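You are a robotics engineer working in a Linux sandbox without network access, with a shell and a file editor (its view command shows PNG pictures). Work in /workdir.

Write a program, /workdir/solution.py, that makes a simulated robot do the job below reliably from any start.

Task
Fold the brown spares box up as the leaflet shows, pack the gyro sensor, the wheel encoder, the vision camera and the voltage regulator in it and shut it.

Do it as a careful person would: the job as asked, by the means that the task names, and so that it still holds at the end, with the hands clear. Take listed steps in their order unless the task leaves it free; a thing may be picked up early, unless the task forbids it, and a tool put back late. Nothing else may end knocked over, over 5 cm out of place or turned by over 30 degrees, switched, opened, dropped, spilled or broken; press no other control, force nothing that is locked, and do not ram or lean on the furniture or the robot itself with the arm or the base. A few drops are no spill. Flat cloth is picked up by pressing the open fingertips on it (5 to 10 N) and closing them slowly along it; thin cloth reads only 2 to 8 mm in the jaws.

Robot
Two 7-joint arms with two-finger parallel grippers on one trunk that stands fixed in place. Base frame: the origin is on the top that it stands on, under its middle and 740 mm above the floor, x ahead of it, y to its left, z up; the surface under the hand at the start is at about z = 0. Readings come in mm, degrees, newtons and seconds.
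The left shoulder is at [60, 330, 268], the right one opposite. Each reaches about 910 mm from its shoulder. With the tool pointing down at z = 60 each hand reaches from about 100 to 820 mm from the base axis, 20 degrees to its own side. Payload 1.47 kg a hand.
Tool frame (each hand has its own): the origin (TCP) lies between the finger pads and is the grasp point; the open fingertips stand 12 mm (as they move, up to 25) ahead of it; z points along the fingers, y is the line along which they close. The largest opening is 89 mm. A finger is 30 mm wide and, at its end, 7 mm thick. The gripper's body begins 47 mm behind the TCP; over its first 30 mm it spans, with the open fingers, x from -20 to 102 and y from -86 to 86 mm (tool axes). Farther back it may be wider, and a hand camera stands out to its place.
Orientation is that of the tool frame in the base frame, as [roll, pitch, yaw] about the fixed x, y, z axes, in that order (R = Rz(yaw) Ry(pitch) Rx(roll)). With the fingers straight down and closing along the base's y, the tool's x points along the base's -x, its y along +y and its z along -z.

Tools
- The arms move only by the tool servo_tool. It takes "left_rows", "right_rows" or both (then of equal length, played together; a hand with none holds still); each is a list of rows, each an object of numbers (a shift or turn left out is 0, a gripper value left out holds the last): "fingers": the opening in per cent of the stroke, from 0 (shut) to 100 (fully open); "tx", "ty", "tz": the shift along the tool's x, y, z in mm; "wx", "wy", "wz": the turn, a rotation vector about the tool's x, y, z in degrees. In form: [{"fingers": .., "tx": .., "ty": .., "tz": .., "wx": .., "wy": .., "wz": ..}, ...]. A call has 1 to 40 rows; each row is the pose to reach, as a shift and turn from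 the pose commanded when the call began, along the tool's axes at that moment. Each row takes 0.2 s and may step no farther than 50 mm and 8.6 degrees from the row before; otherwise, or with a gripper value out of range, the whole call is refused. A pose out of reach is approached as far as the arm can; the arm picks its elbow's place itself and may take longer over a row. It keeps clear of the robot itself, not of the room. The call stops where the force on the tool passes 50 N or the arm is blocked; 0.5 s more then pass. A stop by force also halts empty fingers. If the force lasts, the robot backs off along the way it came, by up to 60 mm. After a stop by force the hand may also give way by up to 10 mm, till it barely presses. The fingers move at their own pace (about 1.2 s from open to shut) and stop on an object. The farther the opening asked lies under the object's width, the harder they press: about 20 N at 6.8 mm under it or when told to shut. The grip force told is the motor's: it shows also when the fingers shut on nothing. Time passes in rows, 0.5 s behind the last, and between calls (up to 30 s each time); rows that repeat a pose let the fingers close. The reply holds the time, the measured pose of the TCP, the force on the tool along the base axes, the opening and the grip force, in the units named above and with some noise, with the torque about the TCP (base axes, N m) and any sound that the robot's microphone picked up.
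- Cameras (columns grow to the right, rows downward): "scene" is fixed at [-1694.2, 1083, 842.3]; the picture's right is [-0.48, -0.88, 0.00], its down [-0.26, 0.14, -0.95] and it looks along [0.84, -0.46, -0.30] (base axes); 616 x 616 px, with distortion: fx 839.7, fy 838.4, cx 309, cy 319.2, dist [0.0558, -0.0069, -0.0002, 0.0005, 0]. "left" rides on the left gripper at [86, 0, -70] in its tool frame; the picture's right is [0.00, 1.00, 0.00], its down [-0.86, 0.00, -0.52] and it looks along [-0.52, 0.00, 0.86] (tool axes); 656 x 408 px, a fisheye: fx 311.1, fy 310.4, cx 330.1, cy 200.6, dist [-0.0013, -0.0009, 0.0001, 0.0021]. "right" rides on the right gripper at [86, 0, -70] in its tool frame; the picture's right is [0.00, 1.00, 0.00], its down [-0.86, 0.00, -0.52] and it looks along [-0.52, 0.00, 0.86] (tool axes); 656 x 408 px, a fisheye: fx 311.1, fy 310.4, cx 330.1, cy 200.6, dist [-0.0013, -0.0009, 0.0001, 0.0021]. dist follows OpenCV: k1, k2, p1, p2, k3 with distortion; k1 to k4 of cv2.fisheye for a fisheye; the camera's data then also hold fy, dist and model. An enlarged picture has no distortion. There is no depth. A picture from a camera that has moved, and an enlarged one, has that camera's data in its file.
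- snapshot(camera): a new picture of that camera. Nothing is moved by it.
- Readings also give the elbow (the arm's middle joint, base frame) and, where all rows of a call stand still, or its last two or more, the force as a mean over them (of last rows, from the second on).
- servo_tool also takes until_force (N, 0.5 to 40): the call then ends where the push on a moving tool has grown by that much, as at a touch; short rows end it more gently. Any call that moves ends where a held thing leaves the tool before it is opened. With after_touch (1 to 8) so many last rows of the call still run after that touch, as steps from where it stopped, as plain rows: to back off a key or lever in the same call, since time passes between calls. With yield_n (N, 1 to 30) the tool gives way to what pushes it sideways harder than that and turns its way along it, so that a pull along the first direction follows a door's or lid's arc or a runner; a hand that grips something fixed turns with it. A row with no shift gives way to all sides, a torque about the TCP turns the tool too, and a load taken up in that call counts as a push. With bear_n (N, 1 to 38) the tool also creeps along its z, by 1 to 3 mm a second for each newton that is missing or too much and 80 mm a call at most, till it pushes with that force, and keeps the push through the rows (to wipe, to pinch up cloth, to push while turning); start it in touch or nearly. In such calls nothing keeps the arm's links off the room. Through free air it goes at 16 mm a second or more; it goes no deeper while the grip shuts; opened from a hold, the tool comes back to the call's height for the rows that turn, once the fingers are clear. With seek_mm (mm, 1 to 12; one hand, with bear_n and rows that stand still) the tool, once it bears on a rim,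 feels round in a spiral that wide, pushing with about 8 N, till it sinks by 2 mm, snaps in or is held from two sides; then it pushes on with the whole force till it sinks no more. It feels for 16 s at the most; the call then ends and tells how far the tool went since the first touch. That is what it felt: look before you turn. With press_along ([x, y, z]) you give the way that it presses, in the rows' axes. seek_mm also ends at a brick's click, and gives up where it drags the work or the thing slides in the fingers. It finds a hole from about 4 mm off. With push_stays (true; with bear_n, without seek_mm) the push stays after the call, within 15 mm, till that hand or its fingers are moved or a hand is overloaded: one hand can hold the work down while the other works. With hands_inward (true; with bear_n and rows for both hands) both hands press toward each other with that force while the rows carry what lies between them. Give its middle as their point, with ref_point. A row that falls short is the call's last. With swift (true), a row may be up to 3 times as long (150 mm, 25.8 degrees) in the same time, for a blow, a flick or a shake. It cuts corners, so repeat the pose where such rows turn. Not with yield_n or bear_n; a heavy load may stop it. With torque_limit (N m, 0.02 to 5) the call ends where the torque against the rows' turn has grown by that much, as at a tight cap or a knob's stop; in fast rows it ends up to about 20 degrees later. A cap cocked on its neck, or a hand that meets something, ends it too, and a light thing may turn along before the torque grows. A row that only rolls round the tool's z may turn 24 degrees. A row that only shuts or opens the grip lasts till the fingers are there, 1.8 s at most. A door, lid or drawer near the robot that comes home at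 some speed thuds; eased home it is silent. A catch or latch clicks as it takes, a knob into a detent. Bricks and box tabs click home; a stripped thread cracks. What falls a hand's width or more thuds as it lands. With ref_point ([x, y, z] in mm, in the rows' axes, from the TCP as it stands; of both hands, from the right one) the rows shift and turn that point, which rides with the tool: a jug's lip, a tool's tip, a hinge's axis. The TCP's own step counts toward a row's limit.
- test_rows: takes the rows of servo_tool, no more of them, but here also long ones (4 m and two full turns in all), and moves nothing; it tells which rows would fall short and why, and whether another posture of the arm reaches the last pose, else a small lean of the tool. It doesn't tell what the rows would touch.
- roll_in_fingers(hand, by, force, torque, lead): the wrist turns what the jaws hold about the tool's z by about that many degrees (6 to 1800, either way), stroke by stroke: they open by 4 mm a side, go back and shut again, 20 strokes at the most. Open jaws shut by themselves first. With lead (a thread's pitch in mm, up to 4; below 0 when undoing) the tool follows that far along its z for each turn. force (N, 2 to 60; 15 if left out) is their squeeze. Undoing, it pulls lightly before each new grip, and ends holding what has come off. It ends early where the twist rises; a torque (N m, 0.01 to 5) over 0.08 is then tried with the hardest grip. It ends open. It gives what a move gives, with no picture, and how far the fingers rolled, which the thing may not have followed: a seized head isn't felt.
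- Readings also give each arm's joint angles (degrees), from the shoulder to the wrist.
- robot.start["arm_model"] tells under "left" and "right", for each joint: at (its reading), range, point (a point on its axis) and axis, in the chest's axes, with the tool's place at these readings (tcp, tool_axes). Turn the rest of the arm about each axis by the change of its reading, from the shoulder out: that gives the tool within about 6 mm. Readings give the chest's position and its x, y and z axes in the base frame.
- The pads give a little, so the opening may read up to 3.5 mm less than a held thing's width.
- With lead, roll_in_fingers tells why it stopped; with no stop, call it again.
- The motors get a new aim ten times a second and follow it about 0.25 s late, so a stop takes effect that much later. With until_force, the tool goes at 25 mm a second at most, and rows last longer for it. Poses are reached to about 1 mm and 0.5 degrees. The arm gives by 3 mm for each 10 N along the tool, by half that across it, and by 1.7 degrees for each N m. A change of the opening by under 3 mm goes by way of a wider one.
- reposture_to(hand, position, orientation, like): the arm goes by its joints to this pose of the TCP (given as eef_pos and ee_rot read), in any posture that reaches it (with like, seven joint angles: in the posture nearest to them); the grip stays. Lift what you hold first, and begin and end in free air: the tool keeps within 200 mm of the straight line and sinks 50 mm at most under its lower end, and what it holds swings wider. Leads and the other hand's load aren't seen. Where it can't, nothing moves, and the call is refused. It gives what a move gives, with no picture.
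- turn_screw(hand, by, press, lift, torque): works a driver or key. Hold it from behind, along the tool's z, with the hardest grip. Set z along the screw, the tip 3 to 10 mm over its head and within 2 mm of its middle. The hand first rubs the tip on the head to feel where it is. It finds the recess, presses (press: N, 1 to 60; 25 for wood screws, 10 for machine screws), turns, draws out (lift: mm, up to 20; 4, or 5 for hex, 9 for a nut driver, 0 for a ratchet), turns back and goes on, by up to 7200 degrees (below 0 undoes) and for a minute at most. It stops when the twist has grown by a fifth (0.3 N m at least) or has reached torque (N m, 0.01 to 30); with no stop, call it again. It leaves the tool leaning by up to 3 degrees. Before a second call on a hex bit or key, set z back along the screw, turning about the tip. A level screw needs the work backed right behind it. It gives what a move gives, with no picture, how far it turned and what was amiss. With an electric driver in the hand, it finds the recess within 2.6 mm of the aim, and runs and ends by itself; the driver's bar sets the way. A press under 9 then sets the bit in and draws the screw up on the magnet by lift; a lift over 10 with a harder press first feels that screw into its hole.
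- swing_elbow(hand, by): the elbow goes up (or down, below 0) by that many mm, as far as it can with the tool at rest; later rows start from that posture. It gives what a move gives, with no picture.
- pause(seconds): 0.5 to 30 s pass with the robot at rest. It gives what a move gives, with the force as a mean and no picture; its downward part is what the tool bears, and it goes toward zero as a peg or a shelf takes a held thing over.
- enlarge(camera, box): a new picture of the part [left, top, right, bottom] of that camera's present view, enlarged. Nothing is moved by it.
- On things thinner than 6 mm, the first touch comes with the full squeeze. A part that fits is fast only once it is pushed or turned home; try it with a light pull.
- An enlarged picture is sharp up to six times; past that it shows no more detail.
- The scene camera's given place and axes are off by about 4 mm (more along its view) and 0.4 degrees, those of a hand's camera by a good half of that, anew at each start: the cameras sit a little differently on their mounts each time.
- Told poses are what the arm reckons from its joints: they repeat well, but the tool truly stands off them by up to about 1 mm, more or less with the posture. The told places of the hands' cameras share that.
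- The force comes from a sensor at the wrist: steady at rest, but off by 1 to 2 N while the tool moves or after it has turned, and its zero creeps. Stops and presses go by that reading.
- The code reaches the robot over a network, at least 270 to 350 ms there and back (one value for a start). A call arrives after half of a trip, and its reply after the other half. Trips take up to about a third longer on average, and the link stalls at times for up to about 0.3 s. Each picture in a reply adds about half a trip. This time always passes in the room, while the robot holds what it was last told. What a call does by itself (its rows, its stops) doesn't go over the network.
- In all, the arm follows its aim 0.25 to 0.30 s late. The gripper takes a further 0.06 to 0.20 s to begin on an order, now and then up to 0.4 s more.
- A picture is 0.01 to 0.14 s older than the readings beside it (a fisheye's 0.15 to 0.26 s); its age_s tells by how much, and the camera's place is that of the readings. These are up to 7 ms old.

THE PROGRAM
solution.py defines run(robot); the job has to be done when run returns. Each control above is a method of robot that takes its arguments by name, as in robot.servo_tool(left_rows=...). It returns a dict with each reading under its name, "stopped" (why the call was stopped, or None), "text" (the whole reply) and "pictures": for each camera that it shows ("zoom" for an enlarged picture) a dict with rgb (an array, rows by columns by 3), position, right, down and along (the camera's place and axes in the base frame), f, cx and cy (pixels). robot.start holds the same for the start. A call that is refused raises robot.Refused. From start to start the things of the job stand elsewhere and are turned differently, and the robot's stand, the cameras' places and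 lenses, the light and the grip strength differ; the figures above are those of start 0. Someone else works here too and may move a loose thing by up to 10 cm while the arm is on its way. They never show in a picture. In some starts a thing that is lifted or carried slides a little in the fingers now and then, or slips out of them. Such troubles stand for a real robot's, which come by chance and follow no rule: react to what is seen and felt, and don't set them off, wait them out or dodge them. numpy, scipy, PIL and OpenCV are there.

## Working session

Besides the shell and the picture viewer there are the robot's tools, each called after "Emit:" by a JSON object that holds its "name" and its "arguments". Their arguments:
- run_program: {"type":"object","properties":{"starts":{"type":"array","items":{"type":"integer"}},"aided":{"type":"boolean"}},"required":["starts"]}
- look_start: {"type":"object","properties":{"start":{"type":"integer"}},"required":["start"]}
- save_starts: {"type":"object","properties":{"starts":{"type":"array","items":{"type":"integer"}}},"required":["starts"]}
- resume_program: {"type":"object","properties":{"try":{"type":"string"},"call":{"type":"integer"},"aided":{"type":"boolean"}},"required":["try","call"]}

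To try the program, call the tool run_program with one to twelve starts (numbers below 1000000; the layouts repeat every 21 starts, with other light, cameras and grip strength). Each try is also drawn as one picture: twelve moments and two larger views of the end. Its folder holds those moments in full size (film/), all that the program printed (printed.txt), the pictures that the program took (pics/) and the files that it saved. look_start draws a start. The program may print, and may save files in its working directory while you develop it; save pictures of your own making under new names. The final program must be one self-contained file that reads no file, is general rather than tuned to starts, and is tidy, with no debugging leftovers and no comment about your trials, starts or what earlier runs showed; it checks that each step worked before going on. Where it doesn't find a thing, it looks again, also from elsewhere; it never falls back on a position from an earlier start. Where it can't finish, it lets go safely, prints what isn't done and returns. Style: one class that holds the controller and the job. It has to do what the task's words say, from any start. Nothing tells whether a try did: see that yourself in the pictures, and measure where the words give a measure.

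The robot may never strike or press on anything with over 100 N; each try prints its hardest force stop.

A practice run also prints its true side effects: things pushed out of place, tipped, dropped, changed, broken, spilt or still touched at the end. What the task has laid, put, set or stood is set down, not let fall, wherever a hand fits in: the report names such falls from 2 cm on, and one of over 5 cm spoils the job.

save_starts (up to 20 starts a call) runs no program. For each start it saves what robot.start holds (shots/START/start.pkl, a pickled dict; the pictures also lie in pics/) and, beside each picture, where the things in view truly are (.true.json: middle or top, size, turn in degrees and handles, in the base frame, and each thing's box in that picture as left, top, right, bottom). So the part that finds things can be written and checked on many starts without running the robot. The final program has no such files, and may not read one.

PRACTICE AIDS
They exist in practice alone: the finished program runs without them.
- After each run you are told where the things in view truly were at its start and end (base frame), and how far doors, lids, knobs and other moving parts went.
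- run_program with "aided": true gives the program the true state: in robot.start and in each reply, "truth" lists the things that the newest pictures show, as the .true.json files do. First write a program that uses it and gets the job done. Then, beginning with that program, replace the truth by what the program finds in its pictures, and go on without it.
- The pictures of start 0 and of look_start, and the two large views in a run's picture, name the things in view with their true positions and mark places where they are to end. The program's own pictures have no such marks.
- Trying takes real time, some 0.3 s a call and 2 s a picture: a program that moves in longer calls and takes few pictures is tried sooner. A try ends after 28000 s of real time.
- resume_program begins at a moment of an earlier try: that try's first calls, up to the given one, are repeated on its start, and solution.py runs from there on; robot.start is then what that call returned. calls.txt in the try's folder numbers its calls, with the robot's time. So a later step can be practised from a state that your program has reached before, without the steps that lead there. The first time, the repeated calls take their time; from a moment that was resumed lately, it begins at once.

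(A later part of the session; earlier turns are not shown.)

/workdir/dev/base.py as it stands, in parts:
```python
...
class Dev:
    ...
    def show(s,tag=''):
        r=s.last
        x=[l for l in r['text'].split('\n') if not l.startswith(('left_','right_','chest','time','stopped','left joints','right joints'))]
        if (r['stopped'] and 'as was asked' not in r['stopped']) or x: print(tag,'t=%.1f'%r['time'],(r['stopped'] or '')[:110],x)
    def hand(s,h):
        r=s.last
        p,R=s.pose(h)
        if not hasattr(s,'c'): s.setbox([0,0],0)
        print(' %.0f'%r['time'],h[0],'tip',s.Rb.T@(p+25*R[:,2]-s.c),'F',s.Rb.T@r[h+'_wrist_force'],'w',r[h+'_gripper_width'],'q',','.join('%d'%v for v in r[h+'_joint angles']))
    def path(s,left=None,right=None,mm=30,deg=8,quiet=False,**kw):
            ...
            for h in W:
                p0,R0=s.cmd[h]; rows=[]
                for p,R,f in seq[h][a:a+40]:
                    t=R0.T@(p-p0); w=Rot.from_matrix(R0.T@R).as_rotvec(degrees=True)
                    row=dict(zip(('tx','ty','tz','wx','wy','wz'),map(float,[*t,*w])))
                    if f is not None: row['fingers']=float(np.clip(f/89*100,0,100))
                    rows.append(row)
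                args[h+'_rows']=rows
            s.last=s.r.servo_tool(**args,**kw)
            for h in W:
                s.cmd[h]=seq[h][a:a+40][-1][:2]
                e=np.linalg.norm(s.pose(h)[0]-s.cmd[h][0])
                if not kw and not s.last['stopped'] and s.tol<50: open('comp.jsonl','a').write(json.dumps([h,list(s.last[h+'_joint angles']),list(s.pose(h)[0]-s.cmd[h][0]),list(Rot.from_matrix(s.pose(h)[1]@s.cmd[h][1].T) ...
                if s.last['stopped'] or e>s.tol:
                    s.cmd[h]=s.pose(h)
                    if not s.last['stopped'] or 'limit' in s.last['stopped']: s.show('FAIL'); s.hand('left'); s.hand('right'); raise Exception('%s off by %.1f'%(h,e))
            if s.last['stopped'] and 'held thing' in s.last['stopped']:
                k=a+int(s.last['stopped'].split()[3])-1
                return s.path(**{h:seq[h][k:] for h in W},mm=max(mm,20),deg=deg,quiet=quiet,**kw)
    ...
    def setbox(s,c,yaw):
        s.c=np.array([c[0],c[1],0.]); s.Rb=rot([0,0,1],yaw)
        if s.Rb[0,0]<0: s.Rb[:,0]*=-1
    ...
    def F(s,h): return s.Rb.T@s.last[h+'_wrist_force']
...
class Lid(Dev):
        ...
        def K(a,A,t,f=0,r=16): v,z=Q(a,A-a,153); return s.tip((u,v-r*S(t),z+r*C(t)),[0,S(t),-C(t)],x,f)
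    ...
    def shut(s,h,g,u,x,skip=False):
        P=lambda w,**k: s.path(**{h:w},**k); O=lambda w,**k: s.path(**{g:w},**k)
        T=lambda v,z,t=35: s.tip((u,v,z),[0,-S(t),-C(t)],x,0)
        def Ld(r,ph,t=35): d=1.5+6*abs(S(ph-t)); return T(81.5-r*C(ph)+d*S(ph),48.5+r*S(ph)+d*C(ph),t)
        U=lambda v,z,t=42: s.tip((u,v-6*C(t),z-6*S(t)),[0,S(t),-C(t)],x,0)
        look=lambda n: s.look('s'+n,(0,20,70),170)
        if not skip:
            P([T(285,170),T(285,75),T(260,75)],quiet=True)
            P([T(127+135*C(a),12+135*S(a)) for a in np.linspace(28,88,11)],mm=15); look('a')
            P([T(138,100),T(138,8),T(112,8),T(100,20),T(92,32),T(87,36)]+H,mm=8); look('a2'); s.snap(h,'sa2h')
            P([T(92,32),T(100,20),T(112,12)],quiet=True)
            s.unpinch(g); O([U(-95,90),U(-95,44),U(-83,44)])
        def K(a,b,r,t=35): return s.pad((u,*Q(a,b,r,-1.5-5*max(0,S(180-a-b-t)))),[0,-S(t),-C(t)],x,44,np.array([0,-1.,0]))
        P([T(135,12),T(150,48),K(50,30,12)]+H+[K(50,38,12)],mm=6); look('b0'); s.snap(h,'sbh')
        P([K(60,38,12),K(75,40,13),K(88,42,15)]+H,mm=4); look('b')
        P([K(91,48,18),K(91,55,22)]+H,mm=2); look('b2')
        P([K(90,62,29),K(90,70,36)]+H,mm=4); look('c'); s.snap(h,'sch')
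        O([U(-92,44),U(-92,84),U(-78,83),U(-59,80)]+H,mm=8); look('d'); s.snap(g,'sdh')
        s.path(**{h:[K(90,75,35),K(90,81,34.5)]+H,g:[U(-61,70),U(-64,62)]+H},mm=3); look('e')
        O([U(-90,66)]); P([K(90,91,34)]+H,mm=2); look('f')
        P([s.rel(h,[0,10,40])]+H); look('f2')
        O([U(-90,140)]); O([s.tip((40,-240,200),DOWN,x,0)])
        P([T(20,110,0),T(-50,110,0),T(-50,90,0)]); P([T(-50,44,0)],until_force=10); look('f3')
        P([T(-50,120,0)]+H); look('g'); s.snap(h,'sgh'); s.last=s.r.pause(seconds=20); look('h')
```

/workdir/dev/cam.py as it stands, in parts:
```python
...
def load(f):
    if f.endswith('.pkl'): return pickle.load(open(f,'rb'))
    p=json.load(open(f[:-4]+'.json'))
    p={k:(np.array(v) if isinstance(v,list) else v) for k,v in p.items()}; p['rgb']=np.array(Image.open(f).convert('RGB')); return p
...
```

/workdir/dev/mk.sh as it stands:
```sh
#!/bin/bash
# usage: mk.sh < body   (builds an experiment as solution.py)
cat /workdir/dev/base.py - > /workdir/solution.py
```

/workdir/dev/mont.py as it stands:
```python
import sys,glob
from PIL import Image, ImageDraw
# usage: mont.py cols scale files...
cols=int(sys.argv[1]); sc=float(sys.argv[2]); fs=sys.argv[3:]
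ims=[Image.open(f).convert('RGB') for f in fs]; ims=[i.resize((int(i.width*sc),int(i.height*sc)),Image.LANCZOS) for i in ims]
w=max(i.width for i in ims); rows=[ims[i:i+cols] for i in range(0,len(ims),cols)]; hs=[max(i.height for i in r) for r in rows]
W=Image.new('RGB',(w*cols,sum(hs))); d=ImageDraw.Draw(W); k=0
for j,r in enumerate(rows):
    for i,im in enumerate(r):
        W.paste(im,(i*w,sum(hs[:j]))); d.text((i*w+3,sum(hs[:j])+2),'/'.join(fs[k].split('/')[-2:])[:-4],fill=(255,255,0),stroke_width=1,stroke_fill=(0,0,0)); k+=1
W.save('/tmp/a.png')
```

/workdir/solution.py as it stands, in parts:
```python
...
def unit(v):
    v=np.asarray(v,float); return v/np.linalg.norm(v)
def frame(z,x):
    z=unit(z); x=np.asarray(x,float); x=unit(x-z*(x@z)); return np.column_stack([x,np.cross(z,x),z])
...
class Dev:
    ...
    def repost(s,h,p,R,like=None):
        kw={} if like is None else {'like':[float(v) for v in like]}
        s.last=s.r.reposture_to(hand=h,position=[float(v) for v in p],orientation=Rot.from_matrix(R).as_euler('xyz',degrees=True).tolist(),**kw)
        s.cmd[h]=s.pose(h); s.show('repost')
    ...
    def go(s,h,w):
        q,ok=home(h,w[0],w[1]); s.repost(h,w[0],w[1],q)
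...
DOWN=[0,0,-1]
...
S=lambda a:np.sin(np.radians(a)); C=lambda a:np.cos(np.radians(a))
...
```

Emit:
{"name": "resume_program", "arguments": {"try": "049_start16", "call": 190, "aided": true}}

```text
start 16: the program ran to its end; ended at 533 s after 31 calls; force stops 0; side effects: spares board was pushed out of place; spares box lid is still touched; picture: runs/051_start16/film.png
truly, at the start (base frame, mm): brown spares box middle [165.0, -144.0, 2.0], turned -167.0 degrees; gyro sensor middle [47.0, 162.0, 17.0], turned -100.0 degrees; brown spares box inside top [165.0, -146.0, 3.0], turned -167.0 degrees; wheel encoder middle [119.0, 192.0, 17.0], turned -93.0 degrees; vision camera middle [191.0, 162.0, 18.0], turned -86.0 degrees; voltage regulator middle [263.0, 198.0, 17.0], turned -79.0 degrees; leaflet middle [527.0, -124.0, 133.0], turned -82.0 degrees; brown spares box left front ear middle [253.0, -13.0, 2.0], turned to -0.0 degrees (shut 90.0, open 0.0); brown spares box left side middle [277.0, -118.0, 2.0], turned to 0.0 degrees (shut 90.0, open 0.0); brown spares box left back ear middle [301.0, -220.0, 2.0], turned to 0.0 degrees (shut 90.0, open 0.0); brown spares box front wall middle [141.0, -41.0, 2.0], turned to -0.0 degrees (shut 90.0, open 0.0); brown spares box wall top middle [135.0, -15.0, 2.0], turned to -0.0 degrees (shut 90.0, open 0.0); brown spares box inner wall middle [129.0, 11.0, 2.0], turned to 0.0 degrees (shut 90.0, open 0.0); spares board middle [155.0, 180.0, 5.0], turned -90.0 degrees
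truly, at the end (base frame, mm): brown spares box middle [200.0, 110.0, 2.0], turned -168.0 degrees; brown spares box inside top [200.0, 108.0, 3.0], turned -168.0 degrees; wheel encoder middle [88.0, 259.0, 17.0], turned -81.0 degrees; vision camera middle [165.0, 244.0, 18.0], turned -74.0 degrees; voltage regulator middle [228.0, 294.0, 17.0], turned -67.0 degrees; brown spares box lid middle [214.0, 46.0, 107.0], turned to 62.2 degrees (shut 90.0, open 0.0); brown spares box left lid wing middle [296.0, 81.0, 100.0], turned to 86.8 degrees (shut 90.0, open 0.0); brown spares box lid flap middle [201.0, 103.0, 169.0], turned to 67.4 degrees (shut 90.0, open 0.0); brown spares box left back ear middle [280.0, 46.0, 25.0], turned to 87.7 degrees (shut 90.0, open 0.0); brown spares box back wall middle [220.0, 18.0, 22.0], turned to 59.4 degrees (shut 90.0, open 0.0); brown spares box right lid wing middle [125.0, 44.0, 100.0], turned to 87.9 degrees (shut 90.0, open 0.0); brown spares box left side middle [289.0, 129.0, 25.0], turned to 89.9 degrees (shut 90.0, open 0.0); brown spares box right back ear middle [153.0, 19.0, 25.0], turned to 88.1 degrees (shut 90.0, open 0.0); brown spares box wall top middle [183.0, 186.0, 49.0], turned to 83.1 degrees (shut 90.0, open 0.0); brown spares box left front ear middle [244.0, 200.0, 25.0], turned to 89.6 degrees (shut 90.0, open 0.0); brown spares box inner wall middle [184.0, 183.0, 26.0], turned to 95.9 degrees (shut 90.0, open 0.0)
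truly, parts that move: brown spares box left front ear turns from 90 (shut) to 0 (open) degrees: -0 at the start, -0 to 90 on the way, 89.6 at the end; brown spares box left side turns from 90 (shut) to 0 (open) degrees: 0 at the start, 0 to 90 on the way, 89.9 at the end; brown spares box left back ear turns from 90 (shut) to 0 (open) degrees: 0 at the start, 0 to 96.6 on the way, 87.7 at the end; brown spares box front wall turns from 90 (shut) to 0 (open) degrees: -0 at the start, -0 to 90.5 on the way, 89.4 at the end; brown spares box wall top turns from 90 (shut) to 0 (open) degrees: -0 at the start, -0 to 83.4 on the way, 83.1 at the end; brown spares box inner wall turns from 90 (shut) to 0 (open) degrees: 0 at the start, 0 to 97.2 on the way, 95.9 at the end; brown spares box lid flap turns from 90 (shut) to 0 (open) degrees: 1.4 at the start, -50.3 to 118.2 on the way, 67.4 at the end; brown spares box left lid wing turns from 90 (shut) to 0 (open) degrees: 0 at the start, 0 to 149.4 on the way, 86.8 at the end
path t=467.7  ["right hand out of reach, approached as far as the arm can: row 11 (row 11: the arm would meet the robot's body; short by 5.0 mm and 0.0 degrees)"]
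 468 r tip [ 54.8 148.7  44.1] F [ 0.2 -0.3 -0.2] w 0.0 q 12,-26,14,176,75,38,-39
  T sb0 box [206.0, 5.0, 2.0] y-180.0 t0 LFE=90 WT=83 FW=89 IW=96 L=48 LLW=87 LBE=88 BW=44 LS=90
  T sbh box [206.0, 5.0, 2.0] y-180.0 t0 RBE=87
 474 r tip [ 54.7 106.6  55.8] F [-0.3  0.2 -0.1] w 43.3 q 18,-24,19,172,81,35,-33
  T sb box [206.0, 5.0, 2.0] y-180.0 t0 BW=63 L=60
 478 r tip [55.3 93.9 58. ] F [-1.5  1.9  4.1] w 44.8 q 19,-23,21,171,83,34,-33
  T sb2 box [206.0, 6.0, 2.0] y-180.0 t0 BW=66 RBE=90
 481 r tip [55.7 79.7 58.4] F [-0.7  5.   6.5] w 46.3 q 20,-21,23,169,85,32,-32
  T sc box [207.0, 6.0, 2.0] y-180.0 t0 LBE=94 BW=67 RBE=94
  T sch box [207.0, 6.0, 2.0] y-180.0 t0 LBE=95
 487 l tip [ 54.5 -63.3  75.2] F [ 0.2 -0.1  0.1] w 0.0 q 89,-41,-60,178,29,1,0
  T sd box [206.0, 25.0, 2.0] y-179.0 t0 LBE=90 LF=68 RBE=90
  T sdh box [206.0, 25.0, 2.0] y-179.0 t0 RLW=88
 491 l tip [ 54.8 -68.2  57.7] F [ 0.1 -0.   0.1] w 0.0 q 96,-41,-70,178,29,-3,-4
 491 r tip [55.9 77.6 53.8] F [-1.1  4.9 10.6] w 44.8 q 20,-19,23,169,88,32,-35
  T se box [206.0, 27.0, 2.0] y-179.0 t0 LBE=92 RBE=92
 493 l tip [ 55.  -94.   61.5] F [0.  0.1 0. ] w 0.0 q 80,-41,-62,180,26,5,-6
 495 r tip [56.9 77.5 50.7] F [-0.2  6.3 17. ] w 45.6 q 20,-18,22,168,90,31,-38
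  T sf box [206.0, 28.0, 2.0] y-179.0 t0 LBE=97 BW=70 RBE=96
 498 r tip [55.1 87.7 83.8] F [0.  0.1 0.1] w 43.3 q 19,-30,21,171,75,37,-22
  T sf2 box [206.0, 28.0, 2.0] y-179.0 t0 L=57 LBE=88 BW=52 RBE=87
 500 l tip [ 54.7 -94.1 135.7] F [ 0.2 -0.   0.1] w 0.0 q 53,-53,-34,179,20,29,10
 503 l tip [  38.5 -239.8  200.2] F [ 0.1 -0.3  0. ] w 0.0 q 31,-59,-4,160,-4,78,30
 505 r tip [ 56.  -38.9  98.4] F [0.6 1.  1.9] w 0.0 q -12,0,73,135,0,44,61
 507 r tip [ 56.1 -37.9  95. ] F [0.  0.1 0.1] w 0.0 q -11,1,73,135,-2,43,63
  T sf3 box [200.0, 110.0, 2.0] y-168.0 t0 L=62 BW=62 RBE=90 RS=91
 509 r tip [ 53.8 -50.1 120.5] F [-0.2  0.3  0.2] w 0.0 q -11,-2,73,132,2,48,60
  T sg box [200.0, 110.0, 2.0] y-168.0 t0 BW=59 RBE=88
  T sgh box [200.0, 110.0, 2.0] y-168.0 t0
  T sh box [200.0, 110.0, 2.0] y-168.0 t0
```

```bash
cd /workdir
python - <<'EOF'
s=open('dev/base.py').read()
s=s.replace("            s.last=s.r.servo_tool(**args,**kw)\n","            s.last=s.r.servo_tool(**args,**kw)\n            if 'out of reach' in s.last['text']: s.show('FAIL'); s.hand('left'); s.hand('right'); raise SystemExit\n")
s=s.replace("P([T(135,12),T(150,48),K(50,30,12)]","P([T(135,12),T(140,38),K(50,30,12)]")
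s=s.replace("        O([U(-92,44)","        if s.F(h)[2]>8: return\n        O([U(-92,44)").replace("        O([U(-90,140)])","        if s.seen['brown spares box lid']<80: return\n        O([U(-90,140)])")
open('dev/base.py','w').write(s)
EOF
dev/mk.sh <<'EOF'
def run(robot):
    d=s=Lid(robot); x=[1,0,0]; d.setbox([206,4],180)
    d.shut('right','left',62,x,1)
EOF
```

```text
(no output)
```

Emit:
{"name": "resume_program", "arguments": {"try": "049_start16", "call": 190, "aided": true}}

```text
start 16: the program ran to its end; ended at 535 s after 31 calls; force stops 0; side effects: none; picture: runs/052_start16/film.png
truly, at the start (base frame, mm): brown spares box middle [165.0, -144.0, 2.0], turned -167.0 degrees; gyro sensor middle [47.0, 162.0, 17.0], turned -100.0 degrees; brown spares box inside top [165.0, -146.0, 3.0], turned -167.0 degrees; wheel encoder middle [119.0, 192.0, 17.0], turned -93.0 degrees; vision camera middle [191.0, 162.0, 18.0], turned -86.0 degrees; voltage regulator middle [263.0, 198.0, 17.0], turned -79.0 degrees; leaflet middle [527.0, -124.0, 133.0], turned -82.0 degrees; brown spares box left front ear middle [253.0, -13.0, 2.0], turned to -0.0 degrees (shut 90.0, open 0.0); brown spares box left side middle [277.0, -118.0, 2.0], turned to 0.0 degrees (shut 90.0, open 0.0); brown spares box left back ear middle [301.0, -220.0, 2.0], turned to 0.0 degrees (shut 90.0, open 0.0); brown spares box front wall middle [141.0, -41.0, 2.0], turned to -0.0 degrees (shut 90.0, open 0.0); brown spares box wall top middle [135.0, -15.0, 2.0], turned to -0.0 degrees (shut 90.0, open 0.0); brown spares box inner wall middle [129.0, 11.0, 2.0], turned to 0.0 degrees (shut 90.0, open 0.0); spares board middle [155.0, 180.0, 5.0],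 turned -90.0 degrees
truly, at the end (base frame, mm): brown spares box middle [206.0, 5.0, 2.0], turned 180.0 degrees; gyro sensor middle [47.0, 162.0, 17.0], turned -100.0 degrees; wheel encoder middle [119.0, 192.0, 17.0], turned -93.0 degrees; vision camera middle [191.0, 162.0, 18.0], turned -86.0 degrees; voltage regulator middle [263.0, 198.0, 17.0], turned -79.0 degrees; brown spares box wall top middle [206.0, 83.0, 49.0], turned to 83.1 degrees (shut 90.0, open 0.0); brown spares box left front ear middle [268.0, 83.0, 25.0], turned to 89.6 degrees (shut 90.0, open 0.0); brown spares box lid middle [206.0, -2.0, 46.0], turned to 94.5 degrees (shut 90.0, open 0.0); brown spares box left lid wing middle [293.0, 0.0, 28.0], turned to 87.8 degrees (shut 90.0, open 0.0); brown spares box left side middle [297.0, 4.0, 25.0], turned to 89.9 degrees (shut 90.0, open 0.0); brown spares box inner wall middle [206.0, 80.0, 26.0], turned to 95.9 degrees (shut 90.0, open 0.0); brown spares box lid flap middle [206.0, 75.0, 24.0], turned to 85.1 degrees (shut 90.0, open 0.0); brown spares box front wall middle [206.0, 87.0, 25.0], turned to 89.4 degrees (shut 90.0, open 0.0); brown spares box back wall middle [205.0, -78.0, 25.0], turned to 87.4 degrees (shut 90.0, open 0.0); brown spares box right side middle [114.0, 6.0, 25.0], turned to 89.9 degrees (shut 90.0, open 0.0); brown spares box right back ear middle [140.0, -73.0, 25.0], turned to 89.4 degrees (shut 90.0, open 0.0)
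truly, parts that move: brown spares box left front ear turns from 90 (shut) to 0 (open) degrees: -0 at the start, -0 to 89.6 on the way, 89.6 at the end; brown spares box left side turns from 90 (shut) to 0 (open) degrees: 0 at the start, 0 to 89.9 on the way, 89.9 at the end; brown spares box left back ear turns from 90 (shut) to 0 (open) degrees: 0 at the start, 0 to 89.4 on the way, 89.4 at the end; brown spares box front wall turns from 90 (shut) to 0 (open) degrees: -0 at the start, -0 to 89.5 on the way, 89.4 at the end; brown spares box wall top turns from 90 (shut) to 0 (open) degrees: -0 at the start, -0 to 83.1 on the way, 83.1 at the end; brown spares box inner wall turns from 90 (shut) to 0 (open) degrees: 0 at the start, 0 to 95.9 on the way, 95.9 at the end; brown spares box back wall turns from 90 (shut) to 0 (open) degrees: 49.1 at the start, 47.3 to 87.4 on the way, 87.4 at the end; brown spares box left lid wing turns from 90 (shut) to 0 (open) degrees: 87.3 at the start, 87.3 to 87.8 on the way, 87.8 at the end
 468 r tip [ 61.8 135.5  36.3] F [0.  0.3 0.2] w 43.3 q 14,-20,15,173,81,35,-43
  T sb0 box [206.0, 5.0, 2.0] y-180.0 t0 LFE=90 WT=83 FW=89 IW=96 LBE=88 BW=47 LLW=87 L=48 LS=90
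  T sbh box [206.0, 5.0, 2.0] y-180.0 t0
 475 r tip [61.9 93.4 48.9] F [0.1 1.2 0.5] w 43.3 q 19,-19,21,169,85,32,-36
  T sb box [206.0, 5.0, 2.0] y180.0 t0 BW=79 L=60 LF=68
 478 r tip [62.1 81.2 48.7] F [0.1 1.3 0.9] w 43.3 q 20,-17,22,168,88,30,-36
  T sb2 box [206.0, 5.0, 2.0] y180.0 t0 LBE=89 BW=84 L=65
 482 r tip [62.  65.8 49.1] F [0.2 0.4 1. ] w 43.5 q 21,-15,24,166,90,29,-36
  T sc box [205.0, 5.0, 2.0] y180.0 t0 BW=87 L=72
  T sch box [205.0, 5.0, 2.0] y180.0 t0
 487 l tip [ 62.  -63.8  75.5] F [-0.1 -3.5  0.4] w 0.0 q 90,-40,-62,176,29,2,-1
  T sd box [206.0, 5.0, 2.0] y180.0 t0 LF=106 BW=85 L=74
  T sdh box [206.0, 5.0, 2.0] y180.0 t0 RBE=89
 492 l tip [ 62.3 -68.8  57.5] F [-0.6 -3.4 -0.1] w 0.0 q 97,-41,-71,176,29,-2,-5
 492 r tip [62.3 65.5 44.3] F [0.4 2.3 5.1] w 44.4 q 21,-13,24,165,92,28,-38
  T se box [206.0, 5.0, 2.0] y180.0 t0 LF=102 L=80
 494 l tip [ 61.2 -94.   62.1] F [ 0.1 -0.   0.2] w 0.0 q 81,-41,-64,179,26,6,-7
 496 r tip [62.4 64.  38.3] F [ 1.2 -0.3  4.5] w 44.4 q 21,-11,24,165,95,27,-41
  T sf box [206.0, 5.0, 2.0] y180.0 t0 BW=87 LF=90 L=88
 498 r tip [62.  75.2 76.2] F [ 0.2 -0.2  0. ] w 43.3 q 20,-24,22,168,79,34,-25
  T sf2 box [206.0, 5.0, 2.0] y180.0 t0
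 501 l tip [ 61.7 -94.5 135.6] F [-0.3  0.6  0.1] w 0.0 q 55,-51,-36,177,20,28,9
 503 l tip [  38.7 -240.2  199.9] F [ 0.1 -0.5  0. ] w 0.0 q 32,-59,-6,160,-5,78,31
 506 r tip [ 62.3 -50.4  89.8] F [-0.  -0.1  0.1] w 0.0 q -3,8,65,133,-11,44,70
 509 r tip [ 62.4 -50.2  44.6] F [-0.8  0.5  3.1] w 0.0 q 4,16,56,134,-23,38,78
  T sf3 box [206.0, 5.0, 2.0] y180.0 t0 LF=85 L=94
 511 r tip [ 61.9 -50.5 119.6] F [-0.2  0.2 -0.1] w 0.0 q -5,0,67,131,-1,48,62
  T sg box [206.0, 5.0, 2.0] y180.0 t0
  T sgh box [206.0, 5.0, 2.0] y180.0 t0 RS=90
  T sh box [206.0, 5.0, 2.0] y180.0 t0
```

```bash
cd /workdir
cp dev/base.py dev/base_v3.py; python dev/mont.py 3 0.6 runs/052_start16/{sc,se,sh}.png
```

```text
(no output)
```

View /tmp/a.png

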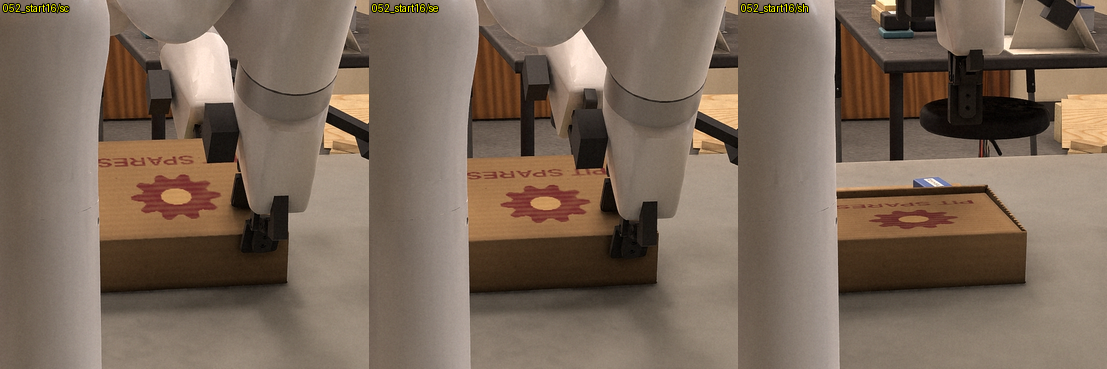

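```bash
cd /workdir; python - <<'EOF'
import json,glob,pickle,numpy as np
for s in range(21):
    T={}
    for f in glob.glob(f'shots/{s}/pics/*.true.json'):
        for t in json.load(open(f))['things']: T[t['name']]=t
    r=pickle.load(open(f'shots/{s}/start.pkl','rb'))
    g=lambda n: '%4d,%4d,%4d'%(*T[n]['centre'][:2],T[n]['yaw']) if n in T else '   -   '
    print(s,'box',g('brown spares box'),'leaf',g('leaflet'),'board',g('spares board'),'L',np.round(r['left_eef_pos']),np.round(r['left_ee_rot'][2]),'R',np.round(r['right_eef_pos']),np.round(r['right_ee_rot'][2]),'sc',np.round(r['pictures']['scene']['position']), [n for n in T if not n.startswith('brown') and n not in('leaflet','spares board','gyro sensor','wheel encoder','vision camera','voltage regulator')])
print({k:(v if k not in('rgb',) else v.shape) for k,v in r['pictures']['left'].items()})
print(r.keys())
EOF
python dev/mont.py 3 0.6 shots/{3,6,8,11}/pics/*scene.png shots/8/pics/*{left,right}.png
```

```text
0 box  169,-136,-180 leaf  460,-101, -76 board    -    L [516. 420. 267.] -180.0 R [463.  -2. 346.] -180.0 sc [-1694.  1083.   842.] []
1 box   94,-148,-176 leaf  426,-144, -88 board    -    L [399. 314. 365.] 180.0 R [508.  -1. 288.] 180.0 sc [-303.  402.  848.] []
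2 box   84,-167,-176 leaf  494,-123, -72 board  105, 180, -90 L [393. 506. 351.] 180.0 R [384.  76. 329.] -180.0 sc [-1140.   595.   451.] []
3 box   96,-153,  -9 leaf    -    board   95,-480,  90 L [462. -25. 276.] -180.0 R [  68. -730.  291.] 180.0 sc [1470. 1375.  703.] []
4 box  109,-148, 178 leaf  540, -98, -94 board    -    L [402. 506. 298.] 180.0 R [534.   2. 268.] -180.0 sc [ -82.   74. 1158.] []
5 box  163,-140,-175 leaf  485,-147, -83 board    -    L [377. 379. 316.] -180.0 R [389. -45. 303.] 180.0 sc [-606.  494.  542.] []
6 box  168,-157,  -3 leaf    -    board   95,-480,  90 L [389. -38. 281.] -180.0 R [  68. -730.  305.] -180.0 sc [546. 504. 513.] []
7 box  207,-137, 179 leaf  491,-182, -91 board    -    L [450. 359. 270.] 180.0 R [ 448. -116.  261.] -180.0 sc [-426.  601.  575.] []
8 box  173,-165,   2 leaf    -    board   95,-480,  90 L [456. -83. 285.] -180.0 R [  70. -730.  316.] -180.0 sc [972. 608. 588.] []
9 box   41,-158, 177 leaf  438,-204, -86 board    -    L [385. 375. 320.] -180.0 R [462. -24. 361.] 180.0 sc [-624.  922.  652.] []
10 box  152,-159, 178 leaf  441,-105, -88 board    -    L [477. 440. 323.] 180.0 R [385. -72. 347.] 180.0 sc [-542.  697.  455.] []
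11 box  114,-157,   6 leaf    -    board   95,-480,  90 L [388. -49. 323.] 180.0 R [  68. -730.  263.] -180.0 sc [840. 256. 472.] []
12 box  110,-162, 179 leaf  457,-195, -86 board  105, 180, -90 L [378. 267. 300.] 180.0 R [387. -59. 287.] -180.0 sc [-438.  547.  558.] []
13 box   52,-155,-173 leaf  458, -80, -83 board    -    L [404. 490. 319.] -180.0 R [389.  42. 336.] 180.0 sc [-301.  180. 1151.] []
14 box   78,-153,-171 leaf  478, -93, -81 board    -    L [339. 387. 346.] -180.0 R [390.  30. 361.] -180.0 sc [-621.  547.  536.] []
15 box  133,-161,-179 leaf  487,-117, -99 board    -    L [446. 355. 259.] 180.0 R [453. -92. 279.] -180.0 sc [ -23.  134. 1128.] []
16 box  165,-144,-167 leaf  527,-124, -82 board  155, 180, -90 L [386. 387. 358.] 180.0 R [463.   1. 276.] 180.0 sc [   48. -1007.   332.] []
17 box  126,-167, 178 leaf  453, -88, -96 board    -    L [493. 426. 274.] 180.0 R [388. -46. 284.] 180.0 sc [-124. -100. 1171.] []
18 box  163,-158, 179 leaf  453,-194, -91 board    -    L [352. 502. 365.] 180.0 R [461.  34. 266.] -180.0 sc [ -715. -1421.   847.] []
19 box  137,-151,-171 leaf  471,-118, -88 board    -    L [444. 326. 271.] 180.0 R [463.   2. 364.] 180.0 sc [-511.  520.  563.] []
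20 box  112,-167,-178 leaf  451,-182, -95 board  105, 180, -90 L [404. 349. 258.] -180.0 R [387. -61. 278.] -180.0 sc [-100.    6.  784.] []
{'position': array([319. , 349.6, 327.4]), 'right': array([-1.1e-03,  1.0e+00, -8.0e-04]), 'down': array([0.8558, 0.0013, 0.5172]), 'along': array([ 5.172e-01, -1.000e-04, -8.558e-01]), 'f': 311.1, 'cx': 330.1, 'cy': 200.6, 'fy': 310.4, 'dist': array([-0.0013, -0.0009,  0.0001,  0.0021]), 'model': 'fisheye', 'age_s': 0.164, 'rgb': (408, 656, 3)}
dict_keys(['stopped', 'text', 'time', 'left_eef_pos', 'left_ee_rot', 'left_wrist_force', 'left_wrist_torque', 'left_gripper_width', 'left_grip_force', 'left_joint angles', 'left_elbow', 'right_eef_pos', 'right_ee_rot', 'right_wrist_force', 'right_wrist_torque', 'right_gripper_width', 'right_grip_force', 'right_joint angles', 'right_elbow', 'chest position', 'chest axes', 'head pan, tilt', 'pictures', 'arm_model'])
```

View /tmp/a.png

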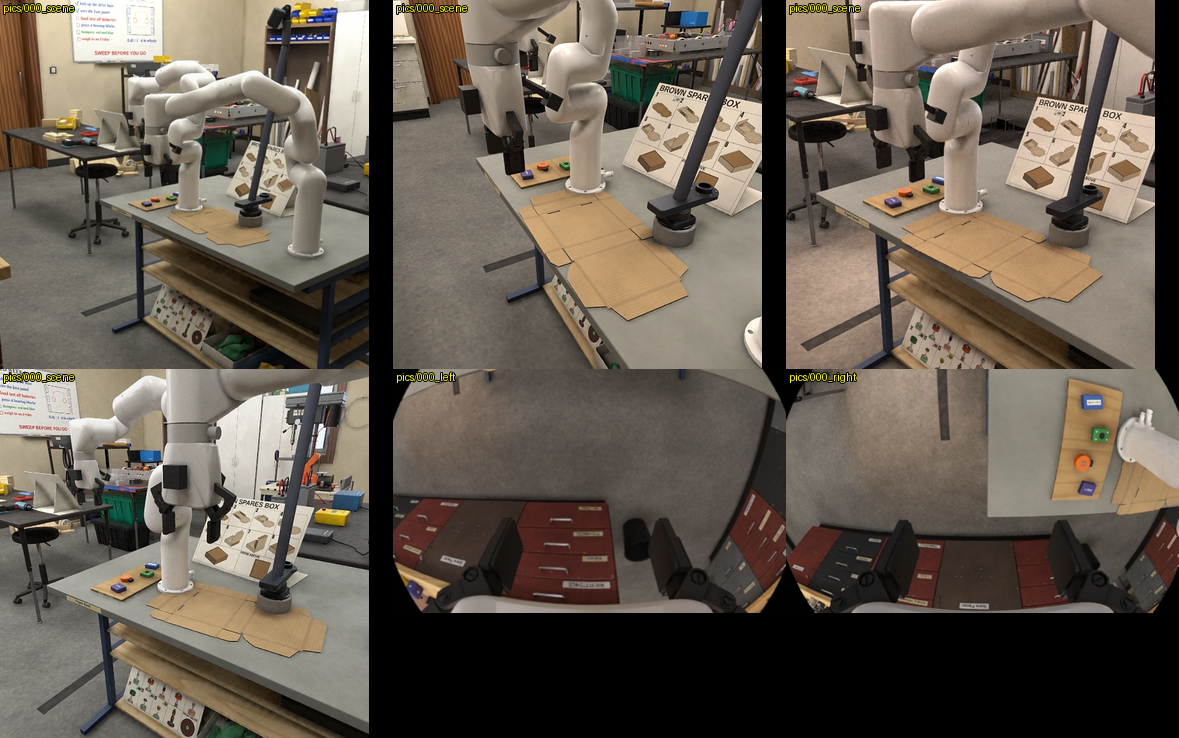

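```bash
cd /workdir; for r in 009_start8 010_start4 024_start16 025_start16 029_start16 030_start16 031_start16; do echo "== $r"; sed -n '/^def run/,$p' runs/$r/solution.py | cut -c1-260; done; grep -l drag runs/*/solution.py | head -3
```

```text
== 009_start8
def run(robot):
    d=Dev(robot); d.setbox([161,-164],-3.9)
    def g(a,f=None,r=22):
        t=np.radians(a); e=np.array([np.cos(t),0,np.sin(t)])
        return d.tip(np.array([91.5,0,1.5])+r*e,-e,[0,-1,0],f)
    d.path(right=[g(b) for b in np.linspace(33,90,8)],quiet=True)
    for s in (0.5,1,2,4,8,15,30,30,30,30,30):
        t0=time.time()
        r=robot.pause(seconds=s); print(r['time'],r['right_wrist_torque'],r['right_wrist_force'],round(time.time()-t0,1))
    d.path(right=[g(b) for b in np.linspace(90,55,6)]+H,quiet=True)
    d.path(right=[g(55,35)]+H,quiet=True); print(d.last['right_wrist_torque'])
    d.look('a',(80,0,30),150)
    robot.pause(seconds=30)
    d.look('b',(80,0,30),150)
    d.path(right=[g(55,0)]+H,quiet=True)
    for k in range(4):
        p,R=d.cmd['right']; d.path(right=[(p+[-10,-5,0],R,None)]+H,mm=4)
    d.look('c',(0,0,30),250)
    for k in range(3):
        p,R=d.cmd['right']; d.path(right=[(p+[0,0,15],R,None)]+H,mm=4)
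    d.look('d',(0,0,30),250)
== 010_start4
def run(robot):
    d=Dev(robot); d.scene=robot.start['pictures']['scene']; d.setbox([109,-148],178.2)
    xl=[0,1,0]; xr=[0,-1,0]
    d.path(left=[([220,200,300],frame(DOWN,[0,-1,0]),None),d.tip((60,0,200),DOWN,xl,None,12)],right=[([500,-100,330],frame(DOWN,[0,1,0]),0),([380,-300,330],None,None)])
    d.path(left=[d.tip((10,20,120),DOWN,xl,None,12),d.tip((10,20,10),DOWN,xl,None,12)])
    d.path(left=[d.rel('left',[0,0,-20])],mm=2,until_force=5)
    d.path(left=[d.rel('left',[0,0,-2])]+H,mm=2)
    z=d.cmd['left'][0][2]-12
    d.setbox([150,-120],188)
    d.path(left=[d.tip((10,20,z),DOWN,xl,None,12)],mm=6); d.look('a')
    d.setbox([150,-120],180)
    d.path(left=[d.tip((10,20,z),DOWN,xl,None,12)],mm=6,deg=2); d.track('b')
    d.path(left=[d.rel('left',[0,0,30]),d.tip((-30,-10,25),[0.1,0,-1],xl,0),*H,*H,d.tip((-30,-10,8),[0.1,0,-1],xl,0)])
    d.path(left=[d.rel('left',[0,0,-20])],mm=2,until_force=5)
    d.path(left=[d.rel('left',[0,0,-6])]+H,mm=2)
    zr=[-0.1,0,-1]
    d.path(right=[d.tip((155,20,200),zr,xr),d.tip((155,20,6),zr,xr)])
    d.path(right=[d.rel('right',[0,0,-15])],mm=1,until_force=3); d.hand('left')
    d.path(right=[d.rel('right',[0,0,0.3])]+H)
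    d.path(right=[d.rel('right',[-16,0,0])],mm=1,until_force=5)
    d.path(right=[d.rel('right',[-1,0,0])]+H)
    d.zoom('right',[230,130,430,330],'c')
    d.path(right=[d.rel('right',[-0.3,0,5])]+H,mm=2)
    d.path(right=[d.rel('right',[-1.5,0,7])]+H,mm=2)
    d.brief(d.zoom('right',[230,130,430,330],'d')); d.look('e')
== 024_start16
def run(robot):
    d=Dev(robot); d.setbox([165,-144],-167); xl=[0,1,0]; xr=[0,-1,0]
    d.go('right',(np.array([380,-260,330.]),frame(DOWN,[0,1,0])))
    d.go('left',(np.array([250,100,300.]),frame(DOWN,[0,-1,0])))
    d.path(left=[d.tip((20,-60,150),DOWN,xl,0)],quiet=True)
    d.hold('left',(-55,-15,3),[0.2,0,-1],xl)
    d.flap('right',(91.5,20,0),(1,0,0),46.5,xr,157,reps=3); d.track('a')
    d.up('left'); d.path(left=[d.tip((0,-200,150),DOWN,xl,0)],quiet=True)
    d.shift('right',(285,-115),180,xr); d.track('b')
    d.hold('right',(50,15,3),[-0.2,0,-1],xr)
    d.flap('left',(-91.5,5,0),(-1,0,0),46.5,xl,157,reps=3); d.track('c')
    d.ear('left',-1,-1,xl); d.track('d')
    d.ear('left',-1,1,xl); d.track('e')
== 025_start16
def run(robot):
    d=Dev(robot); d.setbox([288,-115],180); xl=[0,1,0]; xr=[0,-1,0]
    d.up('right'); d.pinch('right',(92,-20),DOWN,xr)
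    d.ear('left',-1,1,xl,a0=-35)
    d.unpinch('right'); d.track('e')
    d.hold('left',(-60,-10,3),[0.2,0,-1],xl)
    d.ear('right',1,1,xr,a0=-35); d.track('f')
    d.ear('right',1,-1,xr,a0=-35); d.track('g')
== 029_start16
def run(robot):
    d=Dev(robot); d.setbox([165,-144],-167); xl=[0,1,0]; xr=[0,-1,0]; x=[1,0,0]
    d.go('right',(np.array([380,-260,330.]),frame(DOWN,[0,1,0])))
    d.go('left',(np.array([250,100,300.]),frame(DOWN,[0,-1,0])))
    d.path(left=[d.tip((20,-60,150),DOWN,xl,0)],quiet=True)
    d.hold('left',(-55,-15,3),[0.2,0,-1],xl)
    d.flap('right',(91.5,20,0),(1,0,0),46.5,xr,160,reps=3); d.track('a')
    d.up('left'); d.path(left=[d.tip((0,-200,150),DOWN,xl,0)],quiet=True)
    d.shift('right',(285,-115),180,xr); d.track('b')
    d.hold('right',(50,15,3),[-0.2,0,-1],xr)
    d.flap('left',(-91.5,5,0),(-1,0,0),46.5,xl,160,reps=3); d.track('c')
    d.up('right'); d.pinch('right',(92,-20),DOWN,xr)
    d.ear('left',-1,1,xl,a0=-60); d.ear('left',-1,-1,xl,152,a0=-60,nudge=True)
    d.unpinch('right'); d.track('e')
    d.hold('left',(-55,-10,3),[0.2,0,-1],xl)
    d.ear('right',1,1,xr,a0=-60); d.ear('right',1,-1,xr,152,a0=-60,nudge=True); d.track('g')
    d.path(right=[d.tip((90,40,150),DOWN,[0,-1,0],0)],quiet=True)
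    d.up('left'); d.path(left=[d.tip((-30,-200,200),DOWN,[0,1,0],0)],quiet=True)
    d.go('left',d.tip((0,-200,150),DOWN,x))
    d.path(right=[d.tip((15,50,120),DOWN,x,0)],quiet=True)
    d.hold('right',(15,50,3),[-0.1,-.1,-1],x); d.track('h')
    d.front('left',x); d.look('z',(0,-70,35),130)
== 030_start16
def run(robot):
    d=s=Dev(robot); d.setbox([288,-117],-179); x=[1,0,0]; h='left'
    hinge=np.array([0,-81.5,0]); out=np.array([0,-1.,0]); up=np.array([0,0,1.])
    P=lambda w,**k: s.path(**{h:w},**k)
    zt=lambda t: -out*np.sin(np.radians(t))-up*np.cos(np.radians(t))
    I=lambda r,z,t,f: s.pad(hinge+out*r+up*z,zt(t),x,f,-out)
    look=lambda n: d.snap('left',n)
    P([I(-22,8,0,23.5)]+H); look('a')
    for f,r in((13,-8),(8,-6),(4,-4),(1,-4)):
        P([d.tip((0,-81.5-r,12),DOWN,x,f)]+H); print(d.last['left_grip_force']); look('b')
    P([I(-18,14,0,30)]*4+[I(-18,75,0,30)]); look('g')
== 031_start16
def run(robot):
    d=s=Dev(robot); d.setbox([288,-116],-179); x=[1,0,0]; h='left'; xl=[0,1,0]; xr=[0,-1,0]
    P=lambda w,**k: s.path(**{h:w},**k)
    T=lambda v,z,f: d.tip((0,v,z),DOWN,x,f)
    P([T(-74,70,0)]*3+[T(-74,54,0)],quiet=True); P([T(-74,43,0)]+H,mm=3); d.snap('right','p')
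    P([T(-78,70,0)],quiet=True); d.snap('left','q')
    d.up('right'); d.path(right=[d.tip((110,150,150),DOWN,xr,30)],quiet=True)
    d.pinch('left',(0,-78),DOWN,x); d.setbox([250,12],180); P([T(-78,20,0)],mm=10); d.unpinch('left'); d.track('a',(0,200,30))
    d.path(left=[d.tip((-20,100,120),DOWN,xl,0)],quiet=True)
    d.hold('left',(-50,185,3),[0.2,0,-1],xl)
    d.flap('right',(86.5,215,0),(1,0,0),39.2,xr,160,reps=3); d.track('b',(0,200,30))
    d.up('left'); d.path(left=[d.tip((-120,190,90),DOWN,xl,30)],quiet=True)
    d.hold('right',(48,210,3),[-0.2,0,-1],xr)
    d.flap('left',(-86.5,195,0),(-1,0,0),39.2,xl,160,reps=3); d.track('c',(0,200,30))
    d.up('right'); d.path(right=[d.tip((60,330,110),DOWN,x,30)],quiet=True)
    d.hold('left',(0,150,3),[0,.2,-1],x)
    d.flap('right',(45,281.5,0),(0,1,0),38,x,168,reps=3); d.track('d',(0,200,30))
```

```bash
cd /workdir; sed -n '/^def run/,$p' runs/034_start16/solution.py | cut -c1-240 | head -30; dev/mk.sh <<'EOF'
import re
def run(robot):
    d=Dev(robot)
    d.go('right',(np.array([380,-260,330.]),frame(DOWN,[0,1,0])))
    def test(h,ws):
        p0,R0=d.cmd[h]; rows=[]
        for p,R in ws:
            t=R0.T@(p-p0); w=Rot.from_matrix(R0.T@R).as_rotvec(degrees=True)
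            rows.append(dict(zip(('tx','ty','tz','wx','wy','wz','fingers'),map(float,[*t,*w,70]))))
        r=robot.test_rows(**{h+'_rows':rows}); return r
    first=True
    for h,st,parts in (('left',[300,170,200.],[(-3,162),(69,192),(141,162),(213,198),(47,162),(119,192)]),('right',[300,-480,200.],[(203,-462),(131,-492),(59,-462),(-13,-498)])):
        base=np.array([60,330 if h=='left' else -330]); st=np.array(st); o=unit(np.r_[st[:2]-base,0])
        s=-1 if h=='left' else 1
        d.repost(h,st,frame(DOWN,o),[s*np.degrees(np.arctan2(o[1],o[0])),0,0,140,0,40,0]); d.hand(h)
        for xy in parts:
            print(xy)
            out=unit(np.r_[np.array(xy)-base,0])
            for cam in ([0,-1,0],[1,0,0],[-1,0,0],[0,1,0]):
                cam=np.array(cam,float); l=cam*(1 if cam@out>=0 else -1); o=[]
                for t in (0,10,20,30,40,50):
                    R=frame(-l*S(t)+np.array(DOWN)*C(t),cam); tip=np.array([*xy,11+15*S(t)]); p=tip-22*R[:,2]
                    r=test(h,[(p-R[:,2]*60+[0,0,80]+out*30,R),(p-R[:,2]*60,R),(p,R)])
                    m=re.search(r'row (\d): ([^;]*); short by ([\d.]+) mm and ([\d.]+)',r['text'])
                    if first and (m or first==1): print({k:v for k,v in r.items() if not k.startswith(('left','right'))}); first=False if m else 2
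                    o.append('%s:%s%d'%(m[1],m[2][-4:],float(m[3])) if m else 'ok')
                print('  ',cam[:2].astype(int),' '.join(o))
EOF
```

```text
def run(robot):
    d=s=Dev(robot); d.setbox([283,12],180); x=[1,0,0]; xm=[-1,0,0]; xl=[0,1,0]; xr=[0,-1,0]
    def move(c):
        d.path(right=[d.tip((30,270,130),DOWN,xr,30)],quiet=True)
        d.path(left=[d.tip((-20,0,110),DOWN,xl,0)],quiet=True)
        d.pinch('left',(0,-78),DOWN,x); d.setbox(c,180); d.path(left=[d.tip((0,-78,20),DOWN,x,0)],right=[d.tip((30,270,130),DOWN,xr,30)],mm=10,quiet=True); d.unpinch('left'); d.track('a',(0,200,30))
    hinge=np.array([-87.5,180,0]); out=np.array([-1.,0,0]); up=np.array([0,0,1.]); r=31
    W=lambda r,z,f=16: s.pad(hinge+out*r+up*z,-out*.27-up,xl,f,out)
    def over(a): t=np.radians(a); return W(r*np.cos(t)+1.5*np.sin(t),1.5+r*np.sin(t)-1.5*np.cos(t))
    for k in range(4):
        d.path(left=[over(a) for a in(95,110,125,140,152)]+H,mm=14,quiet=k<3); d.snap('left','top')
        d.path(left=[over(a) for a in(140,125,110,90,70)],mm=14,quiet=True); d.snap('left','rest')
    d.path(left=[W(12,70)],quiet=True)
    d.up('right'); move([270,-130])
    d.go('right',d.tip((10,320,110),DOWN,x,30))
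    d.hold('left',(0,160,3),[0,.1,-1],x)
    d.flap('right',(10,281.5,0),(0,1,0),38,x,145,reps=2); d.track('d',(0,200,30))
    d.up('left')
```

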